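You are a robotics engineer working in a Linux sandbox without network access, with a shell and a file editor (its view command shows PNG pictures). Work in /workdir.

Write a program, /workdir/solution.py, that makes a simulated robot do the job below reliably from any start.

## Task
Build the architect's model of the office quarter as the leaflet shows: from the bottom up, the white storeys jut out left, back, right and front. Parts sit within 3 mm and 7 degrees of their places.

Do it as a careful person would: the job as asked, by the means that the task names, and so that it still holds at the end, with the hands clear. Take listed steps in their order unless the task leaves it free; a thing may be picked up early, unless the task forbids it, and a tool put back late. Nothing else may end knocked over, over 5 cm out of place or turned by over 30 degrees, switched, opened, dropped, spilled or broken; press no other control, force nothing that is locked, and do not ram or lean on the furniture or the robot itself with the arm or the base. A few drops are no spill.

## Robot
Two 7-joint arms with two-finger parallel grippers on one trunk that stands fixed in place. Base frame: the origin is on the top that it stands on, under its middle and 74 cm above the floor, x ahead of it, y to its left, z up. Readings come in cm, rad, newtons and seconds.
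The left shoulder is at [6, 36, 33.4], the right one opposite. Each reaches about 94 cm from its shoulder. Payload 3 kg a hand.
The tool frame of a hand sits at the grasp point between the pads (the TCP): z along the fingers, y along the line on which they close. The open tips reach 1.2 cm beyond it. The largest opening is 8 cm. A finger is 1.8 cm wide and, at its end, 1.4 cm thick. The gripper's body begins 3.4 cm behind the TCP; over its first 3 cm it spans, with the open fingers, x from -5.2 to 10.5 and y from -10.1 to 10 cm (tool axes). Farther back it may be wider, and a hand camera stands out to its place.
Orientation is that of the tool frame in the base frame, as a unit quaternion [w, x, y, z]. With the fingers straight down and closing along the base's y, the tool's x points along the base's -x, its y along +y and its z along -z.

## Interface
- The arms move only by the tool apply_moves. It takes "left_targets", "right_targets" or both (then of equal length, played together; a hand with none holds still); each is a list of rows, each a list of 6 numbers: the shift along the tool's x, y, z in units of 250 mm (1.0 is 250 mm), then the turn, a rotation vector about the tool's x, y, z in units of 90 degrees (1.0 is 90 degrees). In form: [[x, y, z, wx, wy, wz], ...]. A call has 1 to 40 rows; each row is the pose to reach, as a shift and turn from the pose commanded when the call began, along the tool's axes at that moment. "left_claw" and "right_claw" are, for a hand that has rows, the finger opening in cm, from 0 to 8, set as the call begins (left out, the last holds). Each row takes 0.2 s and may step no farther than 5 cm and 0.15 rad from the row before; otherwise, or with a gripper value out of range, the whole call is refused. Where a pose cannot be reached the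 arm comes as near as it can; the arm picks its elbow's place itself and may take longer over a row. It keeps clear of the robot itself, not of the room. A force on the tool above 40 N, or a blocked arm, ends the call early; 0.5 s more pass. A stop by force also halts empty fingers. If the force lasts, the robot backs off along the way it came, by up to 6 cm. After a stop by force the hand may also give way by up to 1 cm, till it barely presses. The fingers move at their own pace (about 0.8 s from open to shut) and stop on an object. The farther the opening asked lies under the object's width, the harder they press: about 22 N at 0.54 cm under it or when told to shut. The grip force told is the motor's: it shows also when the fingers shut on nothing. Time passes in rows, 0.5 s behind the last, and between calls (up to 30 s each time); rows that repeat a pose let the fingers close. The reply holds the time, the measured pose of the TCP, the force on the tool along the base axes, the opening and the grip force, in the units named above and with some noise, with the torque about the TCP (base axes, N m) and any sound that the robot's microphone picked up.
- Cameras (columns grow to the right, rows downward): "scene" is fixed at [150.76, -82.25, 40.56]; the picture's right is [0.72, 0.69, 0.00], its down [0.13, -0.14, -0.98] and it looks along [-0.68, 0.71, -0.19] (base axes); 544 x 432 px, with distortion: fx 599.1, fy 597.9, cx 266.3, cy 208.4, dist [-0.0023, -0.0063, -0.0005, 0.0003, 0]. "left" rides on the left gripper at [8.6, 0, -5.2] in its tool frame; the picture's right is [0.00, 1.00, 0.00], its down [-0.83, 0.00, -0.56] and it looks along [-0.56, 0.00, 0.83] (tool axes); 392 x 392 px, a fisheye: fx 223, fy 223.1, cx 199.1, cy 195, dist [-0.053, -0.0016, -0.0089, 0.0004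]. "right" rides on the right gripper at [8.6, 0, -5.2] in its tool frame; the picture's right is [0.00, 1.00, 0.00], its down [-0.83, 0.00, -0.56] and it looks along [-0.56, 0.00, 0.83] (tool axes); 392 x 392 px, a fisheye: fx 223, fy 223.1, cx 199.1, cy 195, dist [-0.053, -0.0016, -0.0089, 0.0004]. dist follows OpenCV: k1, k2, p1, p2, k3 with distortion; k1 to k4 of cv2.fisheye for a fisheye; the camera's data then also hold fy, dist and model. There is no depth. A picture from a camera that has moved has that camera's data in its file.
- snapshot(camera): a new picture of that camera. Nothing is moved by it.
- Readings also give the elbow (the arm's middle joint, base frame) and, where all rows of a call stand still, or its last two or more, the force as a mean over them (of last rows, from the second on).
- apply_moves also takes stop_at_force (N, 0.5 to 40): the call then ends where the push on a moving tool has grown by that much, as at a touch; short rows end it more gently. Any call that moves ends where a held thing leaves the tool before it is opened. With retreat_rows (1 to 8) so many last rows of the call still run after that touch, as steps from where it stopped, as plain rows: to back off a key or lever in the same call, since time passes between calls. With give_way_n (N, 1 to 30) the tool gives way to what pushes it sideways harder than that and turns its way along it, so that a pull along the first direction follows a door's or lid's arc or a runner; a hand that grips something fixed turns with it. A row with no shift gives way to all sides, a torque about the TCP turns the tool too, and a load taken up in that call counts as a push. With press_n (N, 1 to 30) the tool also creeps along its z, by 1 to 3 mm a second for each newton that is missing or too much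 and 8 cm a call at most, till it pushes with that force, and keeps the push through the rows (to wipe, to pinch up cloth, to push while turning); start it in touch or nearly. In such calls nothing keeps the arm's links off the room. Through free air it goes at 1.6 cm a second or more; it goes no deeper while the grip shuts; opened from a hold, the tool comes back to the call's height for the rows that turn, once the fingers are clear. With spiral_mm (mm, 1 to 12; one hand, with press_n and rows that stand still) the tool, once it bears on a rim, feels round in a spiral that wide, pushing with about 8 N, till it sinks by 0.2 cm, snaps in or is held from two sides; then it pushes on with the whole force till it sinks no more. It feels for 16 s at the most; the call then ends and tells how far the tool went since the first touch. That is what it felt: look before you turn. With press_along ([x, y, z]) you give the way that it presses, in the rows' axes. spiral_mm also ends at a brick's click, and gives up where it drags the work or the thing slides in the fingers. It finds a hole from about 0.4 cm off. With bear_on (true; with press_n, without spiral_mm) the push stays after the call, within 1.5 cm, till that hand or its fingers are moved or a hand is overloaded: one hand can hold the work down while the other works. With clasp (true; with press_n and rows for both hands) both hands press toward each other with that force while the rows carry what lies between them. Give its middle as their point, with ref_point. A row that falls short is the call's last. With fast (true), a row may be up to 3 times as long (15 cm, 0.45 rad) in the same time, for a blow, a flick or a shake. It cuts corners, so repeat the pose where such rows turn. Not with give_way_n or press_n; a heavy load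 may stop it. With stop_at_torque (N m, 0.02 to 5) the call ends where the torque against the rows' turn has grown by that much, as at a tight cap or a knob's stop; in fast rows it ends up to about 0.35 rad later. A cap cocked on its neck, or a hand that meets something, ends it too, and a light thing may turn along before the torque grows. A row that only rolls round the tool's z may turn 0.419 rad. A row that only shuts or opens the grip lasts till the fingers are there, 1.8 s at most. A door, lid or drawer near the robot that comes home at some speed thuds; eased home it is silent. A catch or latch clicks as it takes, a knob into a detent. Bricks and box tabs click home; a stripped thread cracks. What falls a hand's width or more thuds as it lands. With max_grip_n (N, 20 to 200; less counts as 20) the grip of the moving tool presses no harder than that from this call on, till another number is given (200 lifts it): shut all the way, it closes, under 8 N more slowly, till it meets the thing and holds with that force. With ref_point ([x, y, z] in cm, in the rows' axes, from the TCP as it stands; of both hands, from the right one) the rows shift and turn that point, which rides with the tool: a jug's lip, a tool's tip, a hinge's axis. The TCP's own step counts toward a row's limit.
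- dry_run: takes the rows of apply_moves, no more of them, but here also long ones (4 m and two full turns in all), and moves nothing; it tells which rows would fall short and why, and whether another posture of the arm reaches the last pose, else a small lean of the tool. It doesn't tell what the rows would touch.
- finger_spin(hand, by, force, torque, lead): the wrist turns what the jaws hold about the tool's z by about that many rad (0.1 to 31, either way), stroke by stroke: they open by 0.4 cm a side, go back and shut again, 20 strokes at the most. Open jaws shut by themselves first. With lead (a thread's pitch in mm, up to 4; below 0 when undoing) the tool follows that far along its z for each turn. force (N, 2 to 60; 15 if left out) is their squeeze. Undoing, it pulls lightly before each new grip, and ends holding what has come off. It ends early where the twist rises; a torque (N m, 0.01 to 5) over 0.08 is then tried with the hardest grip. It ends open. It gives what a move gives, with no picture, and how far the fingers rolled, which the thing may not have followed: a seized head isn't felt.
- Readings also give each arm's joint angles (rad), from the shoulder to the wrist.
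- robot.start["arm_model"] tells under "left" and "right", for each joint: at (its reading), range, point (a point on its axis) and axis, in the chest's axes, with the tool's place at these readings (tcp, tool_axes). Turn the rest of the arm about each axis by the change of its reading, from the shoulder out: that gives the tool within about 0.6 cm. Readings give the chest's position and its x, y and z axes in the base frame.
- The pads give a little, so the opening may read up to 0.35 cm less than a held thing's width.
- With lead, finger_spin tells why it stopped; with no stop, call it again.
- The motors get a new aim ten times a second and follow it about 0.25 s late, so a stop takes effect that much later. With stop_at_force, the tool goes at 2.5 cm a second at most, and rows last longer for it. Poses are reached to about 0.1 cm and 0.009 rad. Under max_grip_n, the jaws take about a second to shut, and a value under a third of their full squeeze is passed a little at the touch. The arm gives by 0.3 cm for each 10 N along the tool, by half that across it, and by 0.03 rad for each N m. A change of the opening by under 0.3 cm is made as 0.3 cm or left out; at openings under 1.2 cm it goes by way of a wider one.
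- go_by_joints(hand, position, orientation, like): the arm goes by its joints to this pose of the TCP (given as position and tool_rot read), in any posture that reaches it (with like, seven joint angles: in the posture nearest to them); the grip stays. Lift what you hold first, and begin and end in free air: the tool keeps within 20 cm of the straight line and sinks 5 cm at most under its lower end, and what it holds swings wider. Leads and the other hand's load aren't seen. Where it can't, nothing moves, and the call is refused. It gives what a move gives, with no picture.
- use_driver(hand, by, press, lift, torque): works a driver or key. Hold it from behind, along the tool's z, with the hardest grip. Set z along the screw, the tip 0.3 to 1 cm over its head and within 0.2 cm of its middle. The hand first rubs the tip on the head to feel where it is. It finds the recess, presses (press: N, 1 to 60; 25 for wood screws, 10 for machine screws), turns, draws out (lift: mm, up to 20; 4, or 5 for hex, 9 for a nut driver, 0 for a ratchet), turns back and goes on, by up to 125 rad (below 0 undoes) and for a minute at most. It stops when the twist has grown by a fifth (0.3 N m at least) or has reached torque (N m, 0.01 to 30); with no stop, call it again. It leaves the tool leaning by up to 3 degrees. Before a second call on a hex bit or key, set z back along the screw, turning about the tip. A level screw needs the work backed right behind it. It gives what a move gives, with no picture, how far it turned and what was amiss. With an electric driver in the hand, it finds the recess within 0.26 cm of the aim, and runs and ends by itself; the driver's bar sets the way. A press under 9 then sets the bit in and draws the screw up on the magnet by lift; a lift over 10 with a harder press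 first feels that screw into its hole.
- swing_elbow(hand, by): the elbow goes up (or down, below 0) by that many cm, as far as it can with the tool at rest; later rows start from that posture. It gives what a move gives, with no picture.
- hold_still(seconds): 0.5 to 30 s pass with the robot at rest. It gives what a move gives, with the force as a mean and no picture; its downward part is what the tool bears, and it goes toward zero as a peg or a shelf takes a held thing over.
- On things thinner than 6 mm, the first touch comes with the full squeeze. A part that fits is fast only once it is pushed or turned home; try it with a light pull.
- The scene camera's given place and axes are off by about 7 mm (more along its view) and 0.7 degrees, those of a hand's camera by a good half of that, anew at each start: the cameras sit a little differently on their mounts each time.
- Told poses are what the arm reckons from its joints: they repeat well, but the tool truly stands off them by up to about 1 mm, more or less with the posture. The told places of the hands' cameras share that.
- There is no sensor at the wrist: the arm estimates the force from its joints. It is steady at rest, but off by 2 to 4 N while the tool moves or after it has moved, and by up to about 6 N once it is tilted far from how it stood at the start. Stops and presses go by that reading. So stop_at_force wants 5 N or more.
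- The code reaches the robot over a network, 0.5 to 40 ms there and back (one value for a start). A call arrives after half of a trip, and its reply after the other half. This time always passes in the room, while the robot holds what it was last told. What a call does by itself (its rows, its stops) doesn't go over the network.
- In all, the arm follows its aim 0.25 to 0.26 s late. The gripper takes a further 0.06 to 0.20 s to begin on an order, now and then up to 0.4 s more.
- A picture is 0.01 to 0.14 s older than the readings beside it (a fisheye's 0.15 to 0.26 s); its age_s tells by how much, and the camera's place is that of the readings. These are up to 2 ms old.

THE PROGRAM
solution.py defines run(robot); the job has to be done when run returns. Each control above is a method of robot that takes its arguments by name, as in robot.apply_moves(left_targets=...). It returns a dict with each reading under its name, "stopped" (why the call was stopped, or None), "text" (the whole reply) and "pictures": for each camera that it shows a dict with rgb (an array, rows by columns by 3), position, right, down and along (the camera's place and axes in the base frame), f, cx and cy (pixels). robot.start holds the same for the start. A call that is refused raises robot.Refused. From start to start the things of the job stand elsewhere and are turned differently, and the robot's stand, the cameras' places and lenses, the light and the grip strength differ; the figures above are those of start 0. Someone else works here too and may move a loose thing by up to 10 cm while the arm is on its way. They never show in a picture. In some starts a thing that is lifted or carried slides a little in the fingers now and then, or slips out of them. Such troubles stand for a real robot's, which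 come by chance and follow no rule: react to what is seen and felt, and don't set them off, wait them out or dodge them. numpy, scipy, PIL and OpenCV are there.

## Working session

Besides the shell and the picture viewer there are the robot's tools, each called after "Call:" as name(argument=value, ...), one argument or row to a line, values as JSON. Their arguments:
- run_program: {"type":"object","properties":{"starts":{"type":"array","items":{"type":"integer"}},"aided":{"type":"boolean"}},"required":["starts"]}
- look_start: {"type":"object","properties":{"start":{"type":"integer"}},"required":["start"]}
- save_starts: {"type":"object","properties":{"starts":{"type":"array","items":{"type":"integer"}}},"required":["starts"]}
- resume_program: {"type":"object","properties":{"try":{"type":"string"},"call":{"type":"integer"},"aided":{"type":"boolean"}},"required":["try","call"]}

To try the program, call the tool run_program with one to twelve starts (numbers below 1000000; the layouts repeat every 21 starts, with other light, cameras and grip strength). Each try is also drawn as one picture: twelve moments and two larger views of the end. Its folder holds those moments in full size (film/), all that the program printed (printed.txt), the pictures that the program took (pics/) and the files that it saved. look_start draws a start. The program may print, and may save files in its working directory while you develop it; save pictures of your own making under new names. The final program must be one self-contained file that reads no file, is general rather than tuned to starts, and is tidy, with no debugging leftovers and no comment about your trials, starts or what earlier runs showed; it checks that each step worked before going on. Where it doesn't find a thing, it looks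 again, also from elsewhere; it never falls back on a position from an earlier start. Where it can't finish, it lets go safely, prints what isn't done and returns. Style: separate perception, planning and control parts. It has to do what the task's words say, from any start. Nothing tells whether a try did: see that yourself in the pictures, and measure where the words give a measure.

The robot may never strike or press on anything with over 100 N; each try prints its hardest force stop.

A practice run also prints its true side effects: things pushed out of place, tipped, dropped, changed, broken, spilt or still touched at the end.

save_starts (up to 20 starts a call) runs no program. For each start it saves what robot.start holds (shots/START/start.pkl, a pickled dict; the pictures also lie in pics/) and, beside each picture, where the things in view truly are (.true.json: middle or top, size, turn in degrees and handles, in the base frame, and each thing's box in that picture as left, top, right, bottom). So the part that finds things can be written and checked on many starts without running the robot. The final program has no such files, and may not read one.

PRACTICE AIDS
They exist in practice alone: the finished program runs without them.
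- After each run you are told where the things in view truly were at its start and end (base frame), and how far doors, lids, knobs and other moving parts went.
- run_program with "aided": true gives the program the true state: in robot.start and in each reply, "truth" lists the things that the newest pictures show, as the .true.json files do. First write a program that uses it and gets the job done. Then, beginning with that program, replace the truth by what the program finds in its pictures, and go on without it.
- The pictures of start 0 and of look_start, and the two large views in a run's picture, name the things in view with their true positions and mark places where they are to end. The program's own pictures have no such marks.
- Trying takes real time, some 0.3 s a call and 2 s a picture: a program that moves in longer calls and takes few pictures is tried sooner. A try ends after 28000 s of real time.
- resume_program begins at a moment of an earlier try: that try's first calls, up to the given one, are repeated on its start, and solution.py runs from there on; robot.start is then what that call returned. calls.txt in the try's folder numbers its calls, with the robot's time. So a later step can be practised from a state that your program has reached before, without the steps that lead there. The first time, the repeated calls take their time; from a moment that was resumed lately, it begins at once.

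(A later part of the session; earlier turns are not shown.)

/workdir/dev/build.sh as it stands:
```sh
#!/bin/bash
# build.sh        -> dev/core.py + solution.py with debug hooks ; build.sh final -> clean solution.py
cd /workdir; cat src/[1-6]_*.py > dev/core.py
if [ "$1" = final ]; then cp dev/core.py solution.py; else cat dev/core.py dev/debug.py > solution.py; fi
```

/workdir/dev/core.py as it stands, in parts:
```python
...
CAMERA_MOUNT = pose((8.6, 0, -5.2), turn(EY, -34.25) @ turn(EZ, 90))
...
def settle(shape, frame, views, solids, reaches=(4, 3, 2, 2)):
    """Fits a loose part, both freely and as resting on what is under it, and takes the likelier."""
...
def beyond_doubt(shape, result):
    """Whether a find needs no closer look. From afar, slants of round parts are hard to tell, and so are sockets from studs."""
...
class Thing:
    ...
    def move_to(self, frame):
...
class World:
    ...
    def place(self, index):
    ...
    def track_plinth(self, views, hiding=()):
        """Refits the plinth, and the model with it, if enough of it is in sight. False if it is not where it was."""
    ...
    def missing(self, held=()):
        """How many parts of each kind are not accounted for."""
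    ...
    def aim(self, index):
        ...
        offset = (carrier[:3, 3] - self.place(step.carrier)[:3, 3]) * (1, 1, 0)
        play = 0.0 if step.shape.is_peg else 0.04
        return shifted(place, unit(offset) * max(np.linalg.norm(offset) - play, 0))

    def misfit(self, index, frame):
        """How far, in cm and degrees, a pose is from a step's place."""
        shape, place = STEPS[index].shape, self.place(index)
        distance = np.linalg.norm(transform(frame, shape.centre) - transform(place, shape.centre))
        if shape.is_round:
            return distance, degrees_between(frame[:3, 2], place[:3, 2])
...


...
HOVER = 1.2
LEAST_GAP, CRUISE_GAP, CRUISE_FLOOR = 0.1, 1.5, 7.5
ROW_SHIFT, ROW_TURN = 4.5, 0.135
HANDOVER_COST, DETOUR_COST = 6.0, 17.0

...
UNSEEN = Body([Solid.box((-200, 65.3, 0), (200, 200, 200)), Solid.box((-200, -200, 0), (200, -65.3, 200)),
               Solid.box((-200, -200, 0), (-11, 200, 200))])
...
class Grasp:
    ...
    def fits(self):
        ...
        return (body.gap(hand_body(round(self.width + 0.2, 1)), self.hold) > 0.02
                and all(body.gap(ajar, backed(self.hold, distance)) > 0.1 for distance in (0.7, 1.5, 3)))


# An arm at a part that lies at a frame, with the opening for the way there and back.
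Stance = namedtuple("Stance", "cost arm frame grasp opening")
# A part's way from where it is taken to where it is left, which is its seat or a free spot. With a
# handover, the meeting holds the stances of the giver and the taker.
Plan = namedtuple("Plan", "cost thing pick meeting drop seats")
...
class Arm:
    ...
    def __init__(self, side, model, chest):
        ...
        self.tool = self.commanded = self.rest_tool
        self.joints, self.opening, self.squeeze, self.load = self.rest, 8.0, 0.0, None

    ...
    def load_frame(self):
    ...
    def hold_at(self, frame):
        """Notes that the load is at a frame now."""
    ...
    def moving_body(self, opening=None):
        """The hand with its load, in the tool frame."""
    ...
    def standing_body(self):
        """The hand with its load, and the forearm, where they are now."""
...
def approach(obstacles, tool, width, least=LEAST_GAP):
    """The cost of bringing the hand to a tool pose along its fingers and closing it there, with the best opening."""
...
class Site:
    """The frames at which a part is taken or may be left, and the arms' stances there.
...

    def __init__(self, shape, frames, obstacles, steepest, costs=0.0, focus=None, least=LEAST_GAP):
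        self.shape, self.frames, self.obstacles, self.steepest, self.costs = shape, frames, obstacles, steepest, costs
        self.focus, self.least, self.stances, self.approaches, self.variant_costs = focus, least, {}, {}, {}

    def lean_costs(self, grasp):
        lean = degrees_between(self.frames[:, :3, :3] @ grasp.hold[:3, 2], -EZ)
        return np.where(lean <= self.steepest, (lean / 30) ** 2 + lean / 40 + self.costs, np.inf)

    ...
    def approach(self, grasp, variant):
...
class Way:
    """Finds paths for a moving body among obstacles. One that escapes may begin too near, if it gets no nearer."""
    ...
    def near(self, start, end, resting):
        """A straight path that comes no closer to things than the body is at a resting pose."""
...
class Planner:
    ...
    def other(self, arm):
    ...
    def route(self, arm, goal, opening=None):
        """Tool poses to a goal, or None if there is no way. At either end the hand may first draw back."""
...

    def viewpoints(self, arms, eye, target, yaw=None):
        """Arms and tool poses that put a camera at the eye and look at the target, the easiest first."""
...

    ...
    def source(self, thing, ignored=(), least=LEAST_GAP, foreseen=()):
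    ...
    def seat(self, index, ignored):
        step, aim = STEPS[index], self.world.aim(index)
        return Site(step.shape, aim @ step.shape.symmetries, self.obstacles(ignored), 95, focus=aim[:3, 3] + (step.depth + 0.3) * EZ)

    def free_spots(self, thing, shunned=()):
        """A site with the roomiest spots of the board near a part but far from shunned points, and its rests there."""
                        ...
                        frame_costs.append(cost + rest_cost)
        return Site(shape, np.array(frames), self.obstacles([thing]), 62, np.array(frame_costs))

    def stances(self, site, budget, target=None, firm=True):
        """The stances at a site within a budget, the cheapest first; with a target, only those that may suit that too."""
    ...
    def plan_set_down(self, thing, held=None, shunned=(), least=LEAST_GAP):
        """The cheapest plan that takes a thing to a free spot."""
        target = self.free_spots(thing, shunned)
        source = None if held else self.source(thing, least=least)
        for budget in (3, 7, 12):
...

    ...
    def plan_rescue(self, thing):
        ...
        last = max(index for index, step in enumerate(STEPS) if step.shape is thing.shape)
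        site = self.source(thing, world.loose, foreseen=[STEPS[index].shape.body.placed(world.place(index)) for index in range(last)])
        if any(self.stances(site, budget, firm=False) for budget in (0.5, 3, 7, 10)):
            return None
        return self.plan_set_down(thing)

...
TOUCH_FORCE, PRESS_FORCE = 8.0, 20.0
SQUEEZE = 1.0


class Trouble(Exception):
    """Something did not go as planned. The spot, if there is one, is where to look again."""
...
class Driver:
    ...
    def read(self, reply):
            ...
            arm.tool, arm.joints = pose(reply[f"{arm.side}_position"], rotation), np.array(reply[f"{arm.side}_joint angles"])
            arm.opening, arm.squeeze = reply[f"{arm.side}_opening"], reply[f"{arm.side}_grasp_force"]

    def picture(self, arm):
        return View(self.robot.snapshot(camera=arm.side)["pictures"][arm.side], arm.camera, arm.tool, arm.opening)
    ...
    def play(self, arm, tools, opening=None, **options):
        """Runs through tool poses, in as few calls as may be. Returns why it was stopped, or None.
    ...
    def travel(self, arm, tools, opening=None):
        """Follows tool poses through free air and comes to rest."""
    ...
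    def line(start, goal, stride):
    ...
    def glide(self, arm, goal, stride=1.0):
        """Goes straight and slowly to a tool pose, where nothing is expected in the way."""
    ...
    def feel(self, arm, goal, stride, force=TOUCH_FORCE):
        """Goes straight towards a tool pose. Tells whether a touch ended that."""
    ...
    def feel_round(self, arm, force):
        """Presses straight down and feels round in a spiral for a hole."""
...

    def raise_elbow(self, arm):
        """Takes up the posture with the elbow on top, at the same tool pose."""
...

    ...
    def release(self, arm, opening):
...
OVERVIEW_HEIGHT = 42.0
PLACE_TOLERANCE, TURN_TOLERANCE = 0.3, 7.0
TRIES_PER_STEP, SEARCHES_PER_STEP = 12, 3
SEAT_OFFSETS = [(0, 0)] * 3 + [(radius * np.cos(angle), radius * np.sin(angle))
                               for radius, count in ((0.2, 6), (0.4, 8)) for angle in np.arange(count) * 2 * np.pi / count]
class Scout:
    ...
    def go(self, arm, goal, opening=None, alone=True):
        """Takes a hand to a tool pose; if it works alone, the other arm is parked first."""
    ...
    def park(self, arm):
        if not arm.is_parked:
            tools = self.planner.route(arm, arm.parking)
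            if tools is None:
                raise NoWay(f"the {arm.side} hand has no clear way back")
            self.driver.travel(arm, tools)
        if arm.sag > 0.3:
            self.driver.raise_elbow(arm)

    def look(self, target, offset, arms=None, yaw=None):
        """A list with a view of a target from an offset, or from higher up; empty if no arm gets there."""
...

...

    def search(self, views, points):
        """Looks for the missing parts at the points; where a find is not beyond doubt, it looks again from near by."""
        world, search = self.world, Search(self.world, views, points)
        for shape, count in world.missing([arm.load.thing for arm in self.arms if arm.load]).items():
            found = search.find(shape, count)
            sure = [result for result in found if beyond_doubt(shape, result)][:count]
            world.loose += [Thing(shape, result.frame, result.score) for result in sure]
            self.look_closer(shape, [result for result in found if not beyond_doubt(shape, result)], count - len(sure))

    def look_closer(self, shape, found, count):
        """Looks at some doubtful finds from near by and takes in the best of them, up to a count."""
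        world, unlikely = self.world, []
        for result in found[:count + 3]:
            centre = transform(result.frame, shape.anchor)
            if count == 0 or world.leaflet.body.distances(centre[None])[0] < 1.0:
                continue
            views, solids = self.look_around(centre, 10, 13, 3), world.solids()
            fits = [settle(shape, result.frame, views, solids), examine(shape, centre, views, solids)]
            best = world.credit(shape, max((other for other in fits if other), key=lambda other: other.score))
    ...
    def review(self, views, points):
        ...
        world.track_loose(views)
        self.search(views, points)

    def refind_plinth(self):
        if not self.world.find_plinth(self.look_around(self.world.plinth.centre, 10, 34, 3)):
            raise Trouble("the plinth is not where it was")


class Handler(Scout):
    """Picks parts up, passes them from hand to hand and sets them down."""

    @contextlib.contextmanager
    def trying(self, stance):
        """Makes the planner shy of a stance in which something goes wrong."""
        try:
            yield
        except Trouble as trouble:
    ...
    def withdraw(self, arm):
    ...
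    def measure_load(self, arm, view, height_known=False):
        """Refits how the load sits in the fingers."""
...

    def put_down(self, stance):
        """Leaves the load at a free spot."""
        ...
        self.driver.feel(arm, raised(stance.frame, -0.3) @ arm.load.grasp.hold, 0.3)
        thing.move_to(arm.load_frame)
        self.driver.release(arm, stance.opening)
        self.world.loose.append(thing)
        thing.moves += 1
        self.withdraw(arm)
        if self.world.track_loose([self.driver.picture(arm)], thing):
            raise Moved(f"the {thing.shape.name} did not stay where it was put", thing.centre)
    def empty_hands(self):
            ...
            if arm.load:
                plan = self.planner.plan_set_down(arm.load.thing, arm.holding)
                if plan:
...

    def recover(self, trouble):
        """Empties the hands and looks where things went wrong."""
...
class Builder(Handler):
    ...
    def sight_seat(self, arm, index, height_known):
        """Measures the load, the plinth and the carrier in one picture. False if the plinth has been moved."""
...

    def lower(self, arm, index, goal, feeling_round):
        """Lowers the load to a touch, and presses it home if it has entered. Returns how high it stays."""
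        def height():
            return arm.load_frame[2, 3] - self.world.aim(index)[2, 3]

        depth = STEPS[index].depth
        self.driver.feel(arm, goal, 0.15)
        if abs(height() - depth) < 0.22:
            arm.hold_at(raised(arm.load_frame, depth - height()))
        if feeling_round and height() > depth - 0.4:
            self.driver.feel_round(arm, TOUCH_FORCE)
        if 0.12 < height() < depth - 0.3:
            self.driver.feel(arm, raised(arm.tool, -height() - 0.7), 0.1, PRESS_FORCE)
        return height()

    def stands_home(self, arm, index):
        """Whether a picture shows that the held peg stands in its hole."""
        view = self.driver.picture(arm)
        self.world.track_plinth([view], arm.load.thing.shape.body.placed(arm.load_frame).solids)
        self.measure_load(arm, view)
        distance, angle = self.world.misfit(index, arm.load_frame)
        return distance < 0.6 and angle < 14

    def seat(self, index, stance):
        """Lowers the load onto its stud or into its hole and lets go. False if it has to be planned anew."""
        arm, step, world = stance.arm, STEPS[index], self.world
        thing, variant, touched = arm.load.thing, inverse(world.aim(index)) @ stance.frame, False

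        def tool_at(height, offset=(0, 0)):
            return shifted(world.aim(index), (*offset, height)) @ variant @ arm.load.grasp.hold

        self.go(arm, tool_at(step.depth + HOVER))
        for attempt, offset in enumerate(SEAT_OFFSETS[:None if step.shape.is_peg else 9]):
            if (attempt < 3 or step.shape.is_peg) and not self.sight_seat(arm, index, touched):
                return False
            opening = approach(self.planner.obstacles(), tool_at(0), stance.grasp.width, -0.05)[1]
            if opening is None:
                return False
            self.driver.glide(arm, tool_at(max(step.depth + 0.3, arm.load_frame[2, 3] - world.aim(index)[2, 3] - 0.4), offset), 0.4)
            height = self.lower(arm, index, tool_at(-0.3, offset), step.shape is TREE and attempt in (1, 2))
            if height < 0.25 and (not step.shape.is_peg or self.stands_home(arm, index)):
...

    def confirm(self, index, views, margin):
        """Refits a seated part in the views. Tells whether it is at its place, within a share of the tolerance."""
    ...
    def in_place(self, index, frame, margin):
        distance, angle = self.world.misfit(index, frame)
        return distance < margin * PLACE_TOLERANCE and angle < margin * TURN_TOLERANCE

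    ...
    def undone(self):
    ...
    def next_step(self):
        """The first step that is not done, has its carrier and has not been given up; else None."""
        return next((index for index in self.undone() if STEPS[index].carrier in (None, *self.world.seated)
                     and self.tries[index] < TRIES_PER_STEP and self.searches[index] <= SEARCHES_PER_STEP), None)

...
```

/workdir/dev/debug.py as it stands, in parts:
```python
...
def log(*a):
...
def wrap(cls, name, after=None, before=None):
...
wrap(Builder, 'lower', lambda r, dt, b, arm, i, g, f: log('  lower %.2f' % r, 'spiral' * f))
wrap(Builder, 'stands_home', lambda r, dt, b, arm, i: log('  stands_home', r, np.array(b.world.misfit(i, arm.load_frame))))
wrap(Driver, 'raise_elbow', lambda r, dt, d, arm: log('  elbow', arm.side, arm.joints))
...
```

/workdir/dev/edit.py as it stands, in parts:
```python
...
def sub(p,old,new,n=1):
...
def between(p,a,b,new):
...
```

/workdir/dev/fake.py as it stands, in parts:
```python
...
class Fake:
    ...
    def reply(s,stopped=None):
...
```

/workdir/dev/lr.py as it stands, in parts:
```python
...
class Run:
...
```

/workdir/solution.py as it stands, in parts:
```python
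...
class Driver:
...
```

```bash
cd /workdir/dev && export OMP_NUM_THREADS=1 && python3 t_tree.py 011_ ; sed -n '/^def make_tree/,/^def make_lobby/p;/^def make_spire/,/^def make_board/p' ../src/2_kit.py; ls /workdir
```

```text
0 7 l n 2   hold z 3.70 tool moved [-0.05  0.  ] crown held [-0.    0.01] after [ 0.01 -0.03] ['1.6']
2 7 r n 2   hold z 3.73 tool moved [-0.25  0.02] crown held [-0.11 -0.  ] after [-0.11 -0.  ] ['15.9']
2 7 l n 2   hold z 3.64 tool moved [ 0.05 -0.02] crown held [ 0.03 -0.  ] after [ 0.03 -0.01] ['4.9']
2 8 l n 2   hold z 3.89 tool moved [ 0.12 -0.36] crown held [ 0.09 -0.39] after [ 0.75 -0.38] ['3.3']
3 8 r n 1   hold z 4.22 tool moved [-0.03  0.  ] crown held [-0.03  0.  ] after [ 0.36 -0.18] ['0.3']
3 8 l n 2 S hold z 3.65 tool moved [-0.03 -0.19] crown held [ 0.02 -0.17] after [ 0.09 -0.19] ['1.4']
4 6 r n 2   hold z 3.76 tool moved [ 0.04 -0.04] crown held [ 0.14 -0.04] after [-0.02  0.08] ['4.5']
5 6 l n 1   hold z 3.77 tool moved [ 0.05 -0.01] crown held [ 0.1  -0.03] after [ 0.35 -0.15] ['6.8']
6 7 l n 2   hold z 3.84 tool moved [ 0.   -0.05] crown held [-0.03 -0.03] after [-0.01 -0.03] ['0.6']
6 9 r n 2   hold z 4.15 tool moved [-0.05 -0.04] crown held [-0.03 -0.02] after [0.26 0.02] ['6.4']
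7 9 r n 2   hold z 3.76 tool moved [ 0.04 -0.05] crown held [ 0.04 -0.05] after [ 0.2  -0.26] ['1.9']
8 6 l n 2 S hold z 3.70 tool moved [ 0.14 -0.01] crown held [ 0.11 -0.02] after [-0.04  0.  ] ['-0.6']
9 8 l n 1   hold z 4.16 tool moved [-0.04 -0.05] crown held [-0.04 -0.04] after [ 0.39 -0.  ] ['5.1']
10 6 l n 2 S hold z 3.87 tool moved [ 0.08 -0.12] crown held [ 0.11 -0.09] after [0.07 0.05] ['0.9']
10 8 r n 2   hold z 3.75 tool moved [ 0.   -0.07] crown held [ 0.02 -0.04] after [ 0.07 -0.01] ['1.3']
def make_tree():
    shape = Shape("tree", 0, 0.25)
    shape.add_round([(0.5, 2.2), (1.0, 2.55), (1.15, 3.2), (1.15, 3.7), (1.02, 4.3), (0.65, 4.8), (0.05, 5.0)], "leaf")
    shape.add_round(PEG_TIP + [(PEG_RADIUS, 2.2)], "bark")
    shape.grips = [Grip((0, 0, 3.45), None, 2.3, 0, (0, 0.4)), Grip((0, 0, 0.95), None, 0.54, 1.0, (0, 0.45)),
                   Grip((0, 0, 0.5), None, 0.54, 2.0, (0, 0.45)), Grip((0, 0, 3.45), None, 2.3, 2.0, (0.7,), False),
                   Grip((0, 0, 3.45), turn(EX, 25) @ EY, 2.6, 2.0, (0.2, 0.6), False),
                   Grip((0, 0, 3.45), turn(EX, 45) @ EY, 2.7, 3.0, (0.2, 0.6), False),
                   Grip((0, -0.5, 3.8), turn(EX, 60) @ EY, 2.85, 4.0, (0.2, 0.6), False),
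                   Grip((0, 0, 0.95), None, 0.54, 3.0, (0.7,), False), Grip((0, 0, 0.1), None, 0.54, 3.0, (0.45, 0.7), False),
                   Grip((0, 0, 2.5), EZ, 5.0, 5.0, (0, 0.6), False)]
    return shape.finish()


def make_spire():
def make_spire():
    shape = Shape("spire", 0, 0.25)
    shape = Shape("spire", 0, 0.25)
    shape.add_round([(0.7, 0.9), (0.7, 2.3)], "mirror")
    shape.add_round([(0.7, 0.9), (0.7, 2.3)], "mirror")
    shape.add_round(PEG_TIP + [(PEG_RADIUS, 0.9)], "mirror")
    shape.add_round(PEG_TIP + [(PEG_RADIUS, 0.9)], "mirror")
    shape.add_round([(PEG_RADIUS, 2.3), (0.16, 5.6)], "mirror")
    shape.add_round([(PEG_RADIUS, 2.3), (0.16, 5.6)], "mirror")
    shape.add_rim(0.7, 2.3, "steel", "mirror")
    shape.add_rim(0.7, 2.3, "steel", "mirror")
    shape.add_spots([point for point, _, _ in shape.ring((0, 0, 2.3), 0.48)], EZ, "steel")
    shape.add_spots([point for point, _, _ in shape.ring((0, 0, 2.3), 0.48)], EZ, "steel")
    shape.grips = [Grip((0, 0, 1.8), None, 1.4, 0, (0, 0.45)), Grip((0, 0, 2.1), None, 1.4, 0.7, (0, 0.45)),
    shape.grips = [Grip((0, 0, 1.8), None, 1.4, 0, (0, 0.45)), Grip((0, 0, 2.1), None, 1.4, 0.7, (0, 0.45)),
                   Grip((0, 0, 3.4), None, 0.47, 1.5, (0, 0.45)), Grip((0, 0, -0.2), None, 0.54, 2.0, (0, 0.45)),
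                   Grip((0, 0, 3.4), None, 0.47, 1.5, (0, 0.45)), Grip((0, 0, -0.2), None, 0.54, 2.0, (0, 0.45)),
                   Grip((0, 0, 1.6), None, 1.4, 1.5, (0.45, 0.7), False), Grip((0, 0, 3.4), None, 0.47, 3.0, (0.7,), False),
                   Grip((0, 0, 1.6), None, 1.4, 1.5, (0.45, 0.7), False), Grip((0, 0, 3.4), None, 0.47, 3.0, (0.7,), False),
                   Grip((0, 0, 4.6), None, 0.4, 3.0, (0, 0.45, 0.7), False), Grip((0, 0, 2.8), EZ, 5.6, 6.0, (0, 0.6), False),
                   Grip((0, 0, 4.6), None, 0.4, 3.0, (0, 0.45, 0.7), False), Grip((0, 0, 2.8), EZ, 5.6, 6.0, (0, 0.6), False),
                   Grip((0, 0, 1.6), turn(EX, 40) @ EY, 2.0, 6.0, (0.45, 0.7), False)]
                   Grip((0, 0, 1.6), turn(EX, 40) @ EY, 2.0, 6.0, (0.45, 0.7), False)]
    return shape.finish("steel")
    return shape.finish("steel")




def make_plinth():
def make_plinth():
    shape = Shape("plinth", 1, 0.7)
    shape = Shape("plinth", 1, 0.7)
    shape.solids.append(Solid.box((-12, -9.5, 0), (12, 9.5, PLINTH_TOP)))
    shape.solids.append(Solid.box((-12, -9.5, 0), (12, 9.5, PLINTH_TOP)))


    def paint(x, y, half_x, half_y, name, ground="grey", ends=True):
    def paint(x, y, half_x, half_y, name, ground="grey", ends=True):
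        shape.add_panel((x, y, PLINTH_TOP), EY * half_y, -EX * half_x, name, ground, ends)
        shape.add_panel((x, y, PLINTH_TOP), EY * half_y, -EX * half_x, name, ground, ends)
        spots = [(x + a * half_x, y + b * half_y, PLINTH_TOP) for a in (-0.7, 0.7) for b in (-0.7, -0.2, 0.2, 0.7)]
        spots = [(x + a * half_x, y + b * half_y, PLINTH_TOP) for a in (-0.7, 0.7) for b in (-0.7, -0.2, 0.2, 0.7)]
        shape.add_spots(spots, EZ, name)
        shape.add_spots(spots, EZ, name)


    shape.add_panel((0, 0, PLINTH_TOP), EX * 11.85, EY * 9.35, "grey", "walnut")
    shape.add_panel((0, 0, PLINTH_TOP), EX * 11.85, EY * 9.35, "grey", "walnut")
    paint(0, 0, 1.2, 9.35, "river", ends=False)
    paint(0, 0, 1.2, 9.35, "river", ends=False)
    paint(*TOWER_SITE, 3.0, 3.0, "plot")
    paint(*TOWER_SITE, 3.0, 3.0, "plot")
    paint(*WING_SITE, 4.6, 2.3, "clay")
    paint(*WING_SITE, 4.6, 2.3, "clay")
    paint(6.75, 0.4, 4.75, 1.8, "lawn")
    paint(6.75, 0.4, 4.75, 1.8, "lawn")
    paint(-7.75, -5.4, 3.75, 3.6, "lawn")
    paint(-7.75, -5.4, 3.75, 3.6, "lawn")
    for side in (-1, 1):
    for side in (-1, 1):
        shape.add_panel((2.6 * side, BRIDGE_SITE[1], PLINTH_TOP), EX * 0.65, EY * 1.05, "hole", "grey")
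        shape.add_panel((2.6 * side, BRIDGE_SITE[1], PLINTH_TOP), EX * 0.65, EY * 1.05, "hole", "grey")
    shape.add_disc((*HALL_SITE, PLINTH_TOP), 2.6, "sand", "grey")
    shape.add_disc((*HALL_SITE, PLINTH_TOP), 2.6, "sand", "grey")
    for site in TREE_SITES:
    for site in TREE_SITES:
        shape.add_disc((*site, PLINTH_TOP), HOLE_RADIUS, "hole", "lawn")
        shape.add_disc((*site, PLINTH_TOP), HOLE_RADIUS, "hole", "lawn")
    shape.add_spots([(x, y, PLINTH_TOP) for x, y in [(-10.5, 8), (-6, 8), (-2, 8), (-10.5, 3), (-2, 3), (-10.5, -0.5),
    shape.add_spots([(x, y, PLINTH_TOP) for x, y in [(-10.5, 8), (-6, 8), (-2, 8), (-10.5, 3), (-2, 3), (-10.5, -0.5),
                                                     (-2.5, -1), (-2.5, -8), (3, -8), (3.5, -2.5), (11, -8.5)]], EZ, "grey")
                                                     (-2.5, -1), (-2.5, -8), (3, -8), (3.5, -2.5), (11, -8.5)]], EZ, "grey")
    for site, half in [(TOWER_SITE, STUD), (WING_SITE, LONG_STUD), (HALL_SITE, 0.75)]:
    for site, half in [(TOWER_SITE, STUD), (WING_SITE, LONG_STUD), (HALL_SITE, 0.75)]:
        shape.add_stud((*site, PLINTH_TOP), half, "plot", 0.2)
        shape.add_stud((*site, PLINTH_TOP), half, "plot", 0.2)
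    return shape.finish()
    return shape.finish()




def make_board():
def make_board():
    """The board that the kit lies on, with the rack for the trees and the spire. A slot stands for its holes."""
    shape = Shape("board", 1, 1.2)
    shape.add_box((-36.55, -15.95, 0), (36.75, 15.95, BOARD_TOP), "board")
    shape.spacing = 0.6
    shape.add_box((-12.05, -13.2, BOARD_TOP), (12.95, -10.8, RACK_TOP), "rack")
    shape.finish()
    shape.solids[1:] = [Solid.box((-12.05, y - half, 0), (12.95, y + half, top)) for y, half, top in
                        [(-12.8, 0.4, RACK_TOP), (-12, 0.4, RACK_TOP - TREE_DEPTH), (-11.2, 0.4, RACK_TOP)]]
    return shape


def make_leaflet():
    """The leaflet on its stand, with its origin in the middle of its lower edge and z up its page."""
    shape = Shape("leaflet", 1, 1.2)
    shape.add_box((-21, 0, 0), (21, 0.4, 29.7), "paper", spots=False)
    shape.add_spots([(x, 0, z) for x in np.linspace(-20, 20, 9) for z in (0.6, 1.2)], -EY, "paper")
    shape.add_spots([(x, 0, z) for x in (-20.3, 20.3) for z in np.linspace(3, 24, 8)], -EY, "paper")
    shape.add_panel((12.08, 0, 4.45), EX * 4.38, EZ * 3.45, "plan", "paper")
    for x, z, paint in [(14, 6.6, "navy"), (15.3, 6.6, "navy"), (14.9, 2.4, "teal"), (8.5, 2.4, "green"), (9.8, 2.8, "green")]:
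        shape.add_spots([(x, 0, z)] * 2, -EY, paint)
    shape.finish()
    shape.anchor = np.zeros(3)
    page = shape.corners @ LEAFLET_LEAN.T
    shape.solids = [Solid(np.r_[page, page * (1, 1, 0) - EZ * LEAFLET_FOOT] @ LEAFLET_LEAN)]
    return shape


BOARD, LEAFLET = make_board(), make_leaflet()
PLINTH, WING, ROOF, HALL, DOME = make_plinth(), make_wing(), make_roof(), make_hall(), make_dome()
BRIDGE, TREE, LOBBY, STOREY = make_bridge(), make_tree(), make_lobby(), make_storey()
GARDEN, TOP, SPIRE = make_garden(), make_top(), make_spire()

# A step of the leaflet: the part's place in the plinth's frame (x to the right, y to the back),
# the index of the step whose part carries it, and how far it sinks over a stud or into a hole.
Step = namedtuple("Step", "name shape place carrier depth")


def leaflet_steps():
    steps = []

    def stack(site, layers):
        height, carrier = PLINTH_TOP, None
        for name, shape, yaw in layers:
            depth = {TREE: TREE_DEPTH, BRIDGE: BRIDGE_DEPTH, SPIRE: SPIRE_DEPTH}.get(shape)
            steps.append(Step(name, shape, pose((*site, height - (depth or 0)), turn(EZ, yaw)), carrier, depth or STUD_HEIGHT))
            height, carrier = height + shape.solids[0].corners[:, 2].max(), len(steps) - 1

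    stack(WING_SITE, [("lower wing floor", WING, 0), ("upper wing floor", WING, 0), ("solar roof", ROOF, 0)])
    stack(HALL_SITE, [("round hall", HALL, 0), ("dome", DOME, 0)])
    stack(BRIDGE_SITE, [("footbridge", BRIDGE, 0)])
    for number, site in enumerate(TREE_SITES, 1):
        stack(site, [(f"tree {number}", TREE, 0)])
    stack(TOWER_SITE, [("lobby block", LOBBY, 0), ("storey jutting left", STOREY, 180), ("storey jutting back", STOREY, 90),
                       ("storey jutting right", STOREY, 0), ("storey jutting front", STOREY, -90),
                       ("roof garden", GARDEN, 0), ("tower top", TOP, 0), ("spire", SPIRE, 0)])
    return steps


STEPS = leaflet_steps()

# The parts by kind, from the plainest to tell apart to the hardest.
KIT = {shape: sum(step.shape is shape for step in STEPS)
       for shape in (WING, ROOF, DOME, BRIDGE, TOP, GARDEN, TREE, LOBBY, HALL, STOREY, SPIRE)}


dev
layouts.txt
pics
runs
shots
solution.py
src
start0
```

```bash
cd /workdir && python3 - <<'E'
import glob,re
for d in sorted(glob.glob('runs/011_*'),key=lambda s:int(s.split('start')[1])):
    step=None; out=[]
    for l in open(d+'/log.txt'):
        if '==== step' in l: step=l.split('==== step ')[1].split()[0]
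        if 'stands_home' in l: out.append(step+':'+l.split('stands_home')[1].strip().replace('True ','').replace('  ',' '))
    print(d[-2:],' '.join(out))
E
grep -n "anchor" src/2_kit.py | head; grep -n "PEG_TIP =\|PEG_RADIUS\b.*=" src/2_kit.py | head -3; bash dev/seg.sh 2>&1 | head -3; cat dev/seg.sh; grep -n "TROUBLE" runs/011_start8/log.txt runs/011_start5/log.txt | head
```

```text
t0 6:[0.11 0.57] 7:[0.05 0.57] 8:False [0.91 7.45] 8:[0.06 0.71] 9:[0.04 0.7 ] 17:[0.26 0.89]
t1 6:[0.06 0.38] 7:[0.11 0.52] 8:[0.05 1.1 ] 9:[0.04 0.41] 17:[0.25 0.33]
t2 6:[0.13 1.33] 7:[0.17 1.2 ] 7:[0.05 0.38] 8:[0.45 0.84] 8:[0.05 0.46] 9:[0.08 0.71] 17:[0.17 0.89]
t3 6:[0.06 0.51] 7:[ 0.33 11.21] 8:[0.06 0.84] 8:[0.17 0.29]
t4 6:[0.15 0.82] 7:[ 0.38 11.8 ] 8:[0.09 0.57] 9:[ 0.29 13.05] 17:[0.16 0.38]
t5 6:[0.12 0.26]
t6 6:[0.03 0.68] 7:[0.06 0.63] 8:[0.03 0.59] 9:[0.05 0.69] 17:[0.04 0.45]
t7 6:[ 0.4 11.82] 7:[0.02 0.47] 8:[0.06 0.37] 9:[0.08 0.46] 17:[0.21 1.16] 9:[0.1 1.23]
t8 6:[ 0.38 12.36] 7:[0.06 1.44] 8:[0.13 0.51] 9:[0.04 1.07] 17:[0.16 0.5 ]
t9 6:[0.05 0.2 ] 7:[0.04 0.95] 8:[0.08 0.38] 8:[0.04 0.57] 17:[0.16 0.89]
10 6:[ 0.15 10.97] 7:[0.06 0.62] 8:[0.05 0.39] 9:[0.07 0.38] 17:[0.31 0.92]
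11 6:[0.06 0.24] 7:[0.08 0.5 ] 8:[0.04 0.48] 17:[0.19 0.54]
159:        self.anchor = self.solids[0].centre
348:    shape.anchor = np.zeros(3)
179:PEG_RADIUS, HOLE_RADIUS = 0.27, 0.3
180:PEG_TIP = [(0.14, 0), (0.23, 0.14), (PEG_RADIUS, 0.35)]
awk: fatal: cannot open file `/workdir/runs//log.txt' for reading: No such file or directory
#!/bin/bash
# seg.sh RUN FROMCALL TOCALL : compact log segment
awk -v a=$2 -v b=$3 '/^\[[0-9]+ c/{c=substr($2,2)+0} c>=a && c<=b' /workdir/runs/$1/log.txt | grep -v "stopped: stopped in row.*force on the tool ch" | grep -vE "${4:-zzzz}" | sed -E 's/^\[[0-9]+ /[/; s/ +/ /g; s/-?0\. /0 /g' | cut -c1-${5:-170}
runs/011_start8/log.txt:145:[1243 c179 p62] TROUBLE the round hall cannot be seated as it is held None
runs/011_start8/log.txt:467:[3129 c529 p167] TROUBLE the right arm did not get through: the arm fell short [40.5  12.34 10.33]
runs/011_start8/log.txt:636:[3926 c663 p203] TROUBLE the job ends None
runs/011_start5/log.txt:223:[1751 c245 p79] TROUBLE the right hand has no clear way back None
runs/011_start5/log.txt:229:[1760 c245 p79] TROUBLE the right hand has no clear way back None
runs/011_start5/log.txt:237:[1770 c245 p79] TROUBLE the right hand has no clear way back None
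runs/011_start5/log.txt:245:[1781 c245 p79] TROUBLE the right hand has no clear way back None
runs/011_start5/log.txt:251:[1790 c245 p79] TROUBLE the right hand has no clear way back None
runs/011_start5/log.txt:259:[1800 c245 p79] TROUBLE the right hand has no clear way back None
runs/011_start5/log.txt:267:[1812 c245 p79] TROUBLE the right hand has no clear way back None
```

```bash
cd /workdir && bash dev/seg.sh 011_start8 495 531 "plinth|track" | tail -42; bash dev/seg.sh 011_start8 170 181 "plinth|track"
```

```text
[c497 p164] feel False left to go [0.06 0.01 0.01] F [ 2.7 0.1 -0.2] 
[c498 p164] closed True 5.61 31.0
[c501 p165] held lobby block score 0.44 moved(tool) [-0.07 0.04 0.02] [-0.32 -0.23 0.19] truth d [-0.18 -0.03 -0.02] tilt 1/0.4 dyaw -0.5
[c503 p165] feel True left to go [-0.04 -0.02 -0.84] F [0.4 1. 0.5] load [40.65 12.5 3.26] lean 0.2 yaw -179.5
[c503 p165] lower 0.70 
[c505 p166] held lobby block score 0.28 moved(tool) [ 0.11 -0.01 0 ] [-0.02 -1.29 -0.22] truth d [-0.06 -0.1 0.16] tilt 0/1.1 dyaw -0.3
[c507 p166] feel True left to go [ 0.05 -0.04 -1.07] F [0.4 1.3 0.3] load [40.58 12.53 3.49] lean 0.4 yaw -179.3
[c507 p166] lower 0.70 
[c509 p167] held lobby block score 0.35 moved(tool) [-0.04 0 0 ] [0.07 0.88 0.33] truth d [-0.09 -0.06 0.14] tilt 1/0.8 dyaw -0.6
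[c511 p167] feel True left to go [-0.05 0 -0.97] F [ 1.2 1.9 -0.5] load [40.69 12.5 3.4 ] lean 0.1 yaw -179.5
[c511 p167] lower 0.70 
[c514 p167] feel True left to go [ 0.06 -0.05 -1.06] F [0.8 1.5 0.1] load [40.77 12.54 3.48] lean 0.4 yaw -179.5
[c514 p167] lower 0.70 
[c517 p167] feel True left to go [-0.06 -0.02 -1.07] F [ 2.4 1.9 -1.9] load [40.8 12.69 3.49] lean 0.1 yaw -179.5
[c517 p167] lower 0.70 
[c520 p167] feel True left to go [ 0.01 -0.06 -0.97] F [0.8 1.2 0.1] load [40.53 12.73 3.39] lean 0.1 yaw -179.5
[c520 p167] lower 0.70 
[c523 p167] feel True left to go [-0.1 0.06 -0.87] F [ 2.7 2.1 -0.5] load [40.54 12.44 3.29] lean 0.1 yaw -179.3
[c523 p167] lower 0.70 
[c526 p167] feel True left to go [-0.03 -0.05 -0.46] F [2.1 0.5 1.9] load [40.56 12.38 2.88] lean 0.2 yaw -179.3
[c527 p167] feel True left to go [-0.03 -0.08 -0.81] F [-3.5 -3. 18.9] load [40.59 12.47 2.83] lean 0.4 yaw -179.3
[c527 p167] lower 0.11 
[c529 p167] TROUBLE the right arm did not get through: the arm fell short [40.5 12.34 10.33]
[c531 p167] elbow right [-0.16 -0.28 -0.02 2.45 -0.01 0.97 -1.74]
[c171 p60] feel False left to go [-0.04 0.02 -0.07] F [0.1 0.1 0 ] 
[c172 p60] closed True 4.96 28.9
[c175 p61] held round hall score 0.42 moved(tool) [ 0 0.03 -0.04] [-0.1 -0.26 0.01] truth d [ 0.02 -0.02 0.15] tilt 0/0.4 dyaw -0.0
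[c177 p61] feel True left to go [-0.06 -0.01 -0.83] F [0.5 0 1.7] load [49.55 26.4 3.33] lean 0.2 yaw -14.1
[c177 p61] lower 0.70 
[c179 p62] held round hall score 0.32 moved(tool) [ 0.18 -0.02 0.01] [ 0.03 3.52 -0.08] truth d [-0.22 0.06 0.25] tilt 1/3.5 dyaw 0.0
[c179 p62] TROUBLE the round hall cannot be seated as it is held None
[c179 p62] PLAN none 0.0s
[c180 p62] feel True left to go [ 0.01 -0.05 -3.48] F [ 0.5 0.9 -0.5] load [49.28 26.43 3.48] lean 3.5 yaw -14.1
```

```bash
cd /workdir/dev && cat > /tmp/e.py <<'E'
from edit import *
sub(K,'turn(EX, 40) @ EY, 2.0, 6.0','turn(EX, 40) @ EY, 2.25, 6.0')
# control
sub(C,'''            arm.opening, arm.squeeze = reply[f"{arm.side}_opening"], reply[f"{arm.side}_grasp_force"]
''','''            arm.opening, arm.squeeze = reply[f"{arm.side}_opening"], reply[f"{arm.side}_grasp_force"]
            arm.bearing = reply[f"{arm.side}_ft_force"][2]
''')
sub(C,'SQUEEZE = 1.0\n','SQUEEZE = 1.0\nGIVE_PER_NEWTON = 0.03\n')
sub(C,'''    def raise_elbow(self, arm):''','''    def relieve(self, arm, lift=0.0, shift=(0, 0)):
        """Raises the hand till it no longer bears on its load, and by a lift more."""
        rise = np.clip(GIVE_PER_NEWTON * arm.bearing, 0, 0.8) + lift
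        if rise > 0.1:
            goal = shifted(arm.commanded, (*shift, rise))
            self.play(arm, self.line(arm.commanded, goal, 0.2) + [goal] * 2)
            arm.commanded = arm.tool

    def raise_elbow(self, arm):''')
# planning
sub(P,'self.joints, self.opening, self.squeeze, self.load = self.rest, 8.0, 0.0, None','self.joints, self.opening, self.squeeze, self.bearing, self.load = self.rest, 8.0, 0.0, 0.0, None')
sub(P,'HANDOVER_COST, DETOUR_COST = 6.0, 17.0','HANDOVER_COST, BLIND_COST, DETOUR_COST = 6.0, 8.0, 17.0')
sub(P,'''                and all(body.gap(ajar, backed(self.hold, distance)) > 0.1 for distance in (0.7, 1.5, 3)))
''','''                and all(body.gap(ajar, backed(self.hold, distance)) > 0.1 for distance in (0.7, 1.5, 3)))

    @cached_property
    def hides_trunk(self):
        """Whether the hand's camera sees a tree so much from above that the crown covers the trunk."""
        return self.shape is TREE and degrees_between(transform(self.hold, CAMERA_MOUNT[:3, 3]) - 0.7 * EZ, EZ) < 30
''')
sub(P,'''    def __init__(self, shape, frames, obstacles, steepest, costs=0.0, focus=None, least=LEAST_GAP):
        self.shape, self.frames, self.obstacles, self.steepest, self.costs = shape, frames, obstacles, steepest, costs
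        self.focus, self.least, self.stances, self.approaches, self.variant_costs = focus, least, {}, {}, {}
''','''    def __init__(self, shape, frames, obstacles, steepest, costs=0.0, focus=None, least=LEAST_GAP, blind_cost=0.0):
        self.shape, self.frames, self.obstacles, self.steepest, self.costs = shape, frames, obstacles, steepest, costs
        self.focus, self.least, self.blind_cost = focus, least, blind_cost
        self.stances, self.approaches, self.variant_costs = {}, {}, {}
''')
sub(P,'''        return np.where(lean <= self.steepest, (lean / 30) ** 2 + lean / 40 + self.costs, np.inf)''',
'''        costs = (lean / 30) ** 2 + lean / 40 + self.costs + self.blind_cost * grasp.hides_trunk
        return np.where(lean <= self.steepest, costs, np.inf)''')
sub(P,'''        return Site(step.shape, aim @ step.shape.symmetries, self.obstacles(ignored), 95, focus=aim[:3, 3] + (step.depth + 0.3) * EZ)''',
'''        return Site(step.shape, aim @ step.shape.symmetries, self.obstacles(ignored), 95,
                    focus=aim[:3, 3] + (step.depth + 0.3) * EZ, blind_cost=BLIND_COST)''')
sub(P,'def free_spots(self, thing, shunned=()):','def free_spots(self, thing, shunned, least):')
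sub(P,'return Site(shape, np.array(frames), self.obstacles([thing]), 62, np.array(frame_costs))','return Site(shape, np.array(frames), self.obstacles([thing]), 62, np.array(frame_costs), least=least)')
sub(P,'''        """The cheapest plan that takes a thing to a free spot."""
        target = self.free_spots(thing, shunned)
''','''        """The cheapest plan that takes a thing, or the one held in a stance, to a free spot."""
        target = self.free_spots(thing, shunned, least if held else LEAST_GAP)
''')
sub(P,'''        site = self.source(thing, world.loose, foreseen=[STEPS[index].shape.body.placed(world.place(index)) for index in range(last)])
        if any(self.stances(site, budget, firm=False) for budget in (0.5, 3, 7, 10)):
            return None
''','''        model = [STEPS[index].shape.body.placed(world.place(index)) for index in range(last)]
        site = self.source(thing, world.loose, foreseen=model)
        for stance in (stance for budget in (0.5, 3, 7, 10) for stance in self.stances(site, budget, firm=False)):
            if approach(Body.joined([UNSEEN, *model]), stance.frame @ stance.grasp.hold, stance.grasp.width, 0.5)[1]:
                return None
''')
sub(P,'''    def viewpoints(self, arms, eye, target, yaw=None):''','''    def way_up(self, arm):
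        """Tool poses straight up into free air, whatever the elbow does on the way; else None."""
        way = Way(arm.moving_body(), Body.joined([self.obstacles(), self.other(arm).standing_body()]), True)
        return way.near(arm.tool, raised(arm.tool, max(0, FREE_AIR - arm.tool[2, 3])), arm.tool)

    def viewpoints(self, arms, eye, target, yaw=None):''')
sub(P,'LEAST_GAP, CRUISE_GAP, CRUISE_FLOOR = 0.1, 1.5, 7.5','LEAST_GAP, CRUISE_GAP, CRUISE_FLOOR, FREE_AIR = 0.1, 1.5, 7.5, 36.0')
# perception
sub(V,'play = 0.0 if step.shape.is_peg else 0.04','play = 0.0 if step.shape.is_peg else 0.08')
sub(V,'''        distance = np.linalg.norm(transform(frame, shape.centre) - transform(place, shape.centre))
''','''        points = [shape.centre, shape.anchor]
        distance = np.linalg.norm(transform(frame, points) - transform(place, points), axis=1).max()
''')
sub(V,'''    def misfit(self, index, frame):''','''    def open_steps(self):
        """The steps that are not done and have their carrier, in their order."""
        return [index for index, step in enumerate(STEPS) if index not in self.seated and step.carrier in (None, *self.seated)]

    def misfit(self, index, frame):''')
# job
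sub(J,'PLACE_TOLERANCE, TURN_TOLERANCE = 0.3, 7.0','PLACE_TOLERANCE, CROWN_TOLERANCE, TURN_TOLERANCE = 0.3, 0.25, 7.0')
sub(J,'SEAT_OFFSETS = [(0, 0)] * 3 +','SEAT_OFFSETS = [(0, 0)] * 4 +')
sub(J,'''            tools = self.planner.route(arm, arm.parking)
            if tools is None:
                raise NoWay''','''            tools = self.planner.route(arm, arm.parking)
            if tools is None:
                self.unwind(arm)
                tools = self.planner.route(arm, arm.parking)
            if tools is None:
                raise NoWay''')
sub(J,'''    def look(self, target, offset''','''    def unwind(self, arm):
        """Rises straight into free air and takes up the usual posture there."""
        tools = self.planner.way_up(arm)
        if tools is not None:
            self.driver.travel(arm, tools)
            self.driver.raise_elbow(arm)

    def look(self, target, offset''')
sub(J,'''        for shape, count in world.missing([arm.load.thing for arm in self.arms if arm.load]).items():
            found''','''        for shape, count in self.missing().items():
            found''')
sub(J,'''    def search(self, views, points):''','''    def missing(self):
        return self.world.missing([arm.load.thing for arm in self.arms if arm.load])

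    def search(self, views, points):''')
sub(J,'''            self.look_closer(shape, [result for result in found if not beyond_doubt(shape, result)], count - len(sure))

    def look_closer(self, shape, found, count):
        """Looks at some doubtful finds from near by and takes in the best of them, up to a count."""
        world, unlikely = self.world, []
        for result in found[:count + 3]:
            centre = transform(result.frame, shape.anchor)
''','''            self.look_closer(shape, [result.frame for result in found if not beyond_doubt(shape, result)], count - len(sure))

    def look_closer(self, shape, frames, count):
        """Looks from near by at some poses where a part may be, and takes in the best finds, up to a count."""
        world, unlikely = self.world, []
        for frame in frames[:count + 3]:
            centre = transform(frame, shape.anchor)
''')
sub(J,'fits = [settle(shape, result.frame, views, solids), examine','fits = [settle(shape, frame, views, solids), examine')
sub(J,'''        self.search(views, points)

    def refind''','''        self.search(views, points)
        if over_plinth and self.missing():
            self.search_plinth(views, points)

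    def search_plinth(self, views, points):
        """Looks for missing parts on the plinth, where they stand out less, and at the next seats."""
        world = self.world
        points = points[world.plinth.body.distances(points * (1, 1, 0), 2.0) < 2.0]
        if len(points):
            self.search(views, points)
        for shape in self.missing():
            seats = [world.aim(index) for index in world.open_steps() if STEPS[index].shape is shape]
            self.look_closer(shape, seats[:1], 1)

    def refind''')
sub(J,'''        thing.move_to(arm.load_frame)
        self.driver.release(arm, stance.opening)
        self.world.loose.append(thing)
        thing.moves += 1
        self.withdraw(arm)
        if''','''        self.leave_loose(arm, stance.opening)
        if''')
sub(J,'''    def put_down(self, stance):''','''    def leave_loose(self, arm, opening):
        thing = arm.load.thing
        thing.move_to(arm.load_frame)
        thing.moves += 1
        self.driver.relieve(arm)
        self.driver.release(arm, opening)
        self.world.loose.append(thing)
        self.withdraw(arm)

    def put_down(self, stance):''')
between(J,'''                plan = self.planner.plan_set_down(arm.load.thing, arm.holding)''','''    def recover(''','''                thing = arm.load.thing
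                plan = self.planner.plan_set_down(thing, arm.holding) or self.planner.plan_set_down(thing, arm.holding, least=-0.6)
                if plan:
                    with self.trying(plan.drop):
                        self.put_down(plan.drop)
                    continue
                self.driver.feel(arm, raised(arm.tool, -arm.load_frame[2, 3]), 0.5)
                self.leave_loose(arm, arm.opening + 1.0)
                raise Trouble(f"the {thing.shape.name} had to be left where it was", thing.centre)

''')
between(J,'''    def lower(self, arm''','''    def confirm(''','''    def lower(self, arm, index, goal, feeling_round):
        """Lowers the load to a touch, and presses it on where it may slide home. Returns how high it stays."""
        step = STEPS[index]

        def height():
            return arm.load_frame[2, 3] - self.world.aim(index)[2, 3]

        self.driver.feel(arm, goal, 0.15)
        if step.shape.is_peg and abs(height() - step.depth) < 0.22:
            arm.hold_at(raised(arm.load_frame, step.depth - height()))
        if feeling_round and height() > 0.4 * step.depth:
            self.driver.feel_round(arm, TOUCH_FORCE)
        if 0.15 < height() < step.depth - (0.3 if step.shape.is_peg else 0.0):
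            self.driver.feel(arm, raised(arm.tool, -height() - 0.7), 0.1, PRESS_FORCE)
        return height()

    def off_aim(self, arm, index):
        """The shift from the load's anchor to where that belongs."""
        anchor = STEPS[index].shape.anchor
        return transform(self.world.aim(index), anchor) - transform(arm.load_frame, anchor)

    def stands_home(self, arm, index):
        """Whether a picture shows that the held peg stands in its hole."""
        view = self.driver.picture(arm)
        self.world.track_plinth([view], arm.load.thing.shape.body.placed(arm.load_frame).solids)
        self.measure_load(arm, view)
        return np.linalg.norm(self.off_aim(arm, index)) < 0.38 and degrees_between(arm.load_frame[:3, 2], EZ) < 16

    def leave_seated(self, arm, index, opening):
        """Lets go without any push on the part. A tree is first set upright, since it would tip in its hole."""
        thing, aim = arm.load.thing, self.world.aim(index)
        frame = aim if thing.shape.is_peg else raised(arm.load_frame, aim[2, 3] - arm.load_frame[2, 3])
        self.driver.relieve(arm, 0.15 * thing.shape.is_peg, self.off_aim(arm, index)[:2] * (thing.shape is TREE))
        self.driver.release(arm, opening)
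        thing.move_to(frame)
        self.world.seated[index] = thing
        self.withdraw(arm)

    def seat(self, index, stance):
        """Lowers the load onto its stud or into its hole and lets go. False if it has to be planned anew."""
        arm, step, world = stance.arm, STEPS[index], self.world
        variant, on_rim = inverse(world.aim(index)) @ stance.frame, False

        def tool_at(height, offset=(0, 0)):
            return shifted(world.aim(index), (*offset, height)) @ variant @ arm.load.grasp.hold

        self.go(arm, tool_at(step.depth + HOVER))
        for attempt, offset in enumerate(SEAT_OFFSETS[:None if step.shape.is_peg else 10]):
            if (attempt < 4 or step.shape.is_peg) and not self.sight_seat(arm, index, on_rim):
                return False
            obstacles = self.planner.obstacles()
            openings = (approach(obstacles, tool_at(0), stance.grasp.width, least)[1] for least in (-0.05, -0.3))
            opening = next(filter(None, openings), None)
            if opening is None:
                return False
            self.driver.glide(arm, tool_at(max(step.depth + 0.3, arm.load_frame[2, 3] - world.aim(index)[2, 3] - 0.4), offset), 0.4)
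            height = self.lower(arm, index, tool_at(-0.3, offset), step.shape is not SPIRE and attempt in (2, 3))
            if height < 0.25 and (not step.shape.is_peg or self.stands_home(arm, index)):
                self.leave_seated(arm, index, opening)
                return True
            on_rim = step.shape.is_peg and abs(height - step.depth) < 0.05
            self.driver.relieve(arm, max(step.depth - height, 0) + 0.5)
            if height > step.depth + 0.5 and attempt > 0:
                break
        raise Trouble(f"the {step.name} would not go home", world.aim(index)[:3, 3])

''')
sub(J,'''        return distance < margin * PLACE_TOLERANCE and angle''','''        tolerance = CROWN_TOLERANCE if STEPS[index].shape is TREE else PLACE_TOLERANCE
        return distance < margin * tolerance and angle''')
sub(J,'''        return next((index for index in self.undone() if STEPS[index].carrier in (None, *self.world.seated)
                     and self.tries''','''        return next((index for index in self.world.open_steps()
                     if self.tries''')
sub(D,"wrap(Builder, 'stands_home', lambda r, dt, b, arm, i: log('  stands_home', r, np.array(b.world.misfit(i, arm.load_frame))))","wrap(Builder, 'stands_home', lambda r, dt, b, arm, i: log('  stands_home', r, b.off_aim(arm, i), '%.1f' % degrees_between(arm.load_frame[:3, 2], EZ)))\nwrap(Driver, 'relieve', lambda r, dt, d, arm, *a: log('  relieved', a, 'F %.1f' % arm.bearing))\nwrap(Builder, 'unwind', before=lambda b, arm: log('UNWIND', arm.side, arm.tool[:3, 3], arm.joints))")
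E
python3 /tmp/e.py 2>&1 || PYTHONPATH=. python3 /tmp/e.py; grep -n "def shifted" -A3 ../src/1_geometry.py; grep -n "def distances" -A14 ../src/1_geometry.py; grep -n "ft_force" fake.py | head -3
```

```text
Traceback (most recent call last):
  File "/tmp/e.py", line 1, in <module>
    from edit import *
ModuleNotFoundError: No module named 'edit'
47:def shifted(frame, shift):
48-    return pose(frame[:3, 3] + shift, frame[:3, :3])
49-
50-
176:    def distances(self, points, most=2.0):
177-        """Each point's distance from the solids, negative inside of them, up to a most."""
178-        result = np.full(len(points), most)
179-        near = cdist(self.centres, points) < self.radii[:, None] + most
180-        for index in np.flatnonzero(near.any(1)):
181-            result[near[index]] = np.minimum(result[near[index]], self.solids[index].distance(points[near[index]]))
182-        return result
183-
184-    def gap(self, other, frame):
185-        """The distance to another body that stands at a frame."""
186-        return min(self.distances(transform(frame, other.skin)).min(initial=2.0),
187-                   other.distances(transform(inverse(frame), self.skin)).min(initial=2.0))
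188-
189-
190-TABLE = Body([Solid.box((-200, -200, -20), (200, 200, 0))])
63:            r.update({h+'_position':a.tool[:3,3].round(2),h+'_tool_rot':np.roll(Rotation.from_matrix(a.tool[:3,:3]).as_quat(),1),h+'_joint angles':a.joints,h+'_opening':a.opening,h+'_grasp_force':a.squeeze,h+'_ft_force':np.zeros(3)})
```

```bash
cd /workdir && export OMP_NUM_THREADS=1 && bash dev/build.sh && cd dev && cat ff.sh && (timeout 280 python3 t_lane.py spire 30 | tail -4) && timeout 280 bash ff.sh 008_start8 "009_start1 move=[1,7] slip=[3,9]" 2>&1 | tail -30
```

```text
#!/bin/bash
# ff.sh NAME... : fake runs, two at a time
cd /workdir; bash dev/build.sh; cd dev; export OMP_NUM_THREADS=1
printf '%s\n' "$@" | xargs -P2 -I{} sh -c 'n=$(echo {} | cut -d" " -f1); timeout 900 python3 fake.py {} > /tmp/out_$n.txt 2>&1'
for a in "$@"; do n=$(echo $a | cut -d" " -f1); cut -c1-170 /tmp/out_$n.txt | tail -n 12; done
None anchor [-4.97  2.23  1.7 ] axis [-0.97  0.23 -0.1 ]
-0.2 anchor [ 9.04 -2.46  1.69] axis [ 0.99  0.06 -0.11]
None anchor [-6.5  -2.58  1.7 ] axis [ 0.97  0.23 -0.11]
{0: 3, 0.1: 23, -0.2: 2, None: 2} 27.89258360862732
The model is built.
166 s, 436 calls, 116 pictures
008_start8 seated 18 sim time 796
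upper wing floor: the wing floor is not where it was.
FAKE t224 slips solar roof
FAKE t224 DROP solar roof 0.9
solar roof: the solar roof slipped out of the fingers.
FAKE t351 moves tree [-2.65 -2.58  0.89]
tree 1: the tree is not where it was.
FAKE t420 slips tree
FAKE t420 DROP tree 0.9
tree 2: the tree slipped out of the fingers.
The model is built.
186 s, 487 calls, 134 pictures
009_start1 seated 18 sim time 900
```

```bash
cd /workdir && bash dev/build.sh && python3 -c "import ast;ast.parse(open('solution.py').read())" && grep -c "def leave_seated\|def unwind\|def search_plinth\|def relieve" solution.py && pgrep -fa "fake.py|t_lane"
```

```text
4
```

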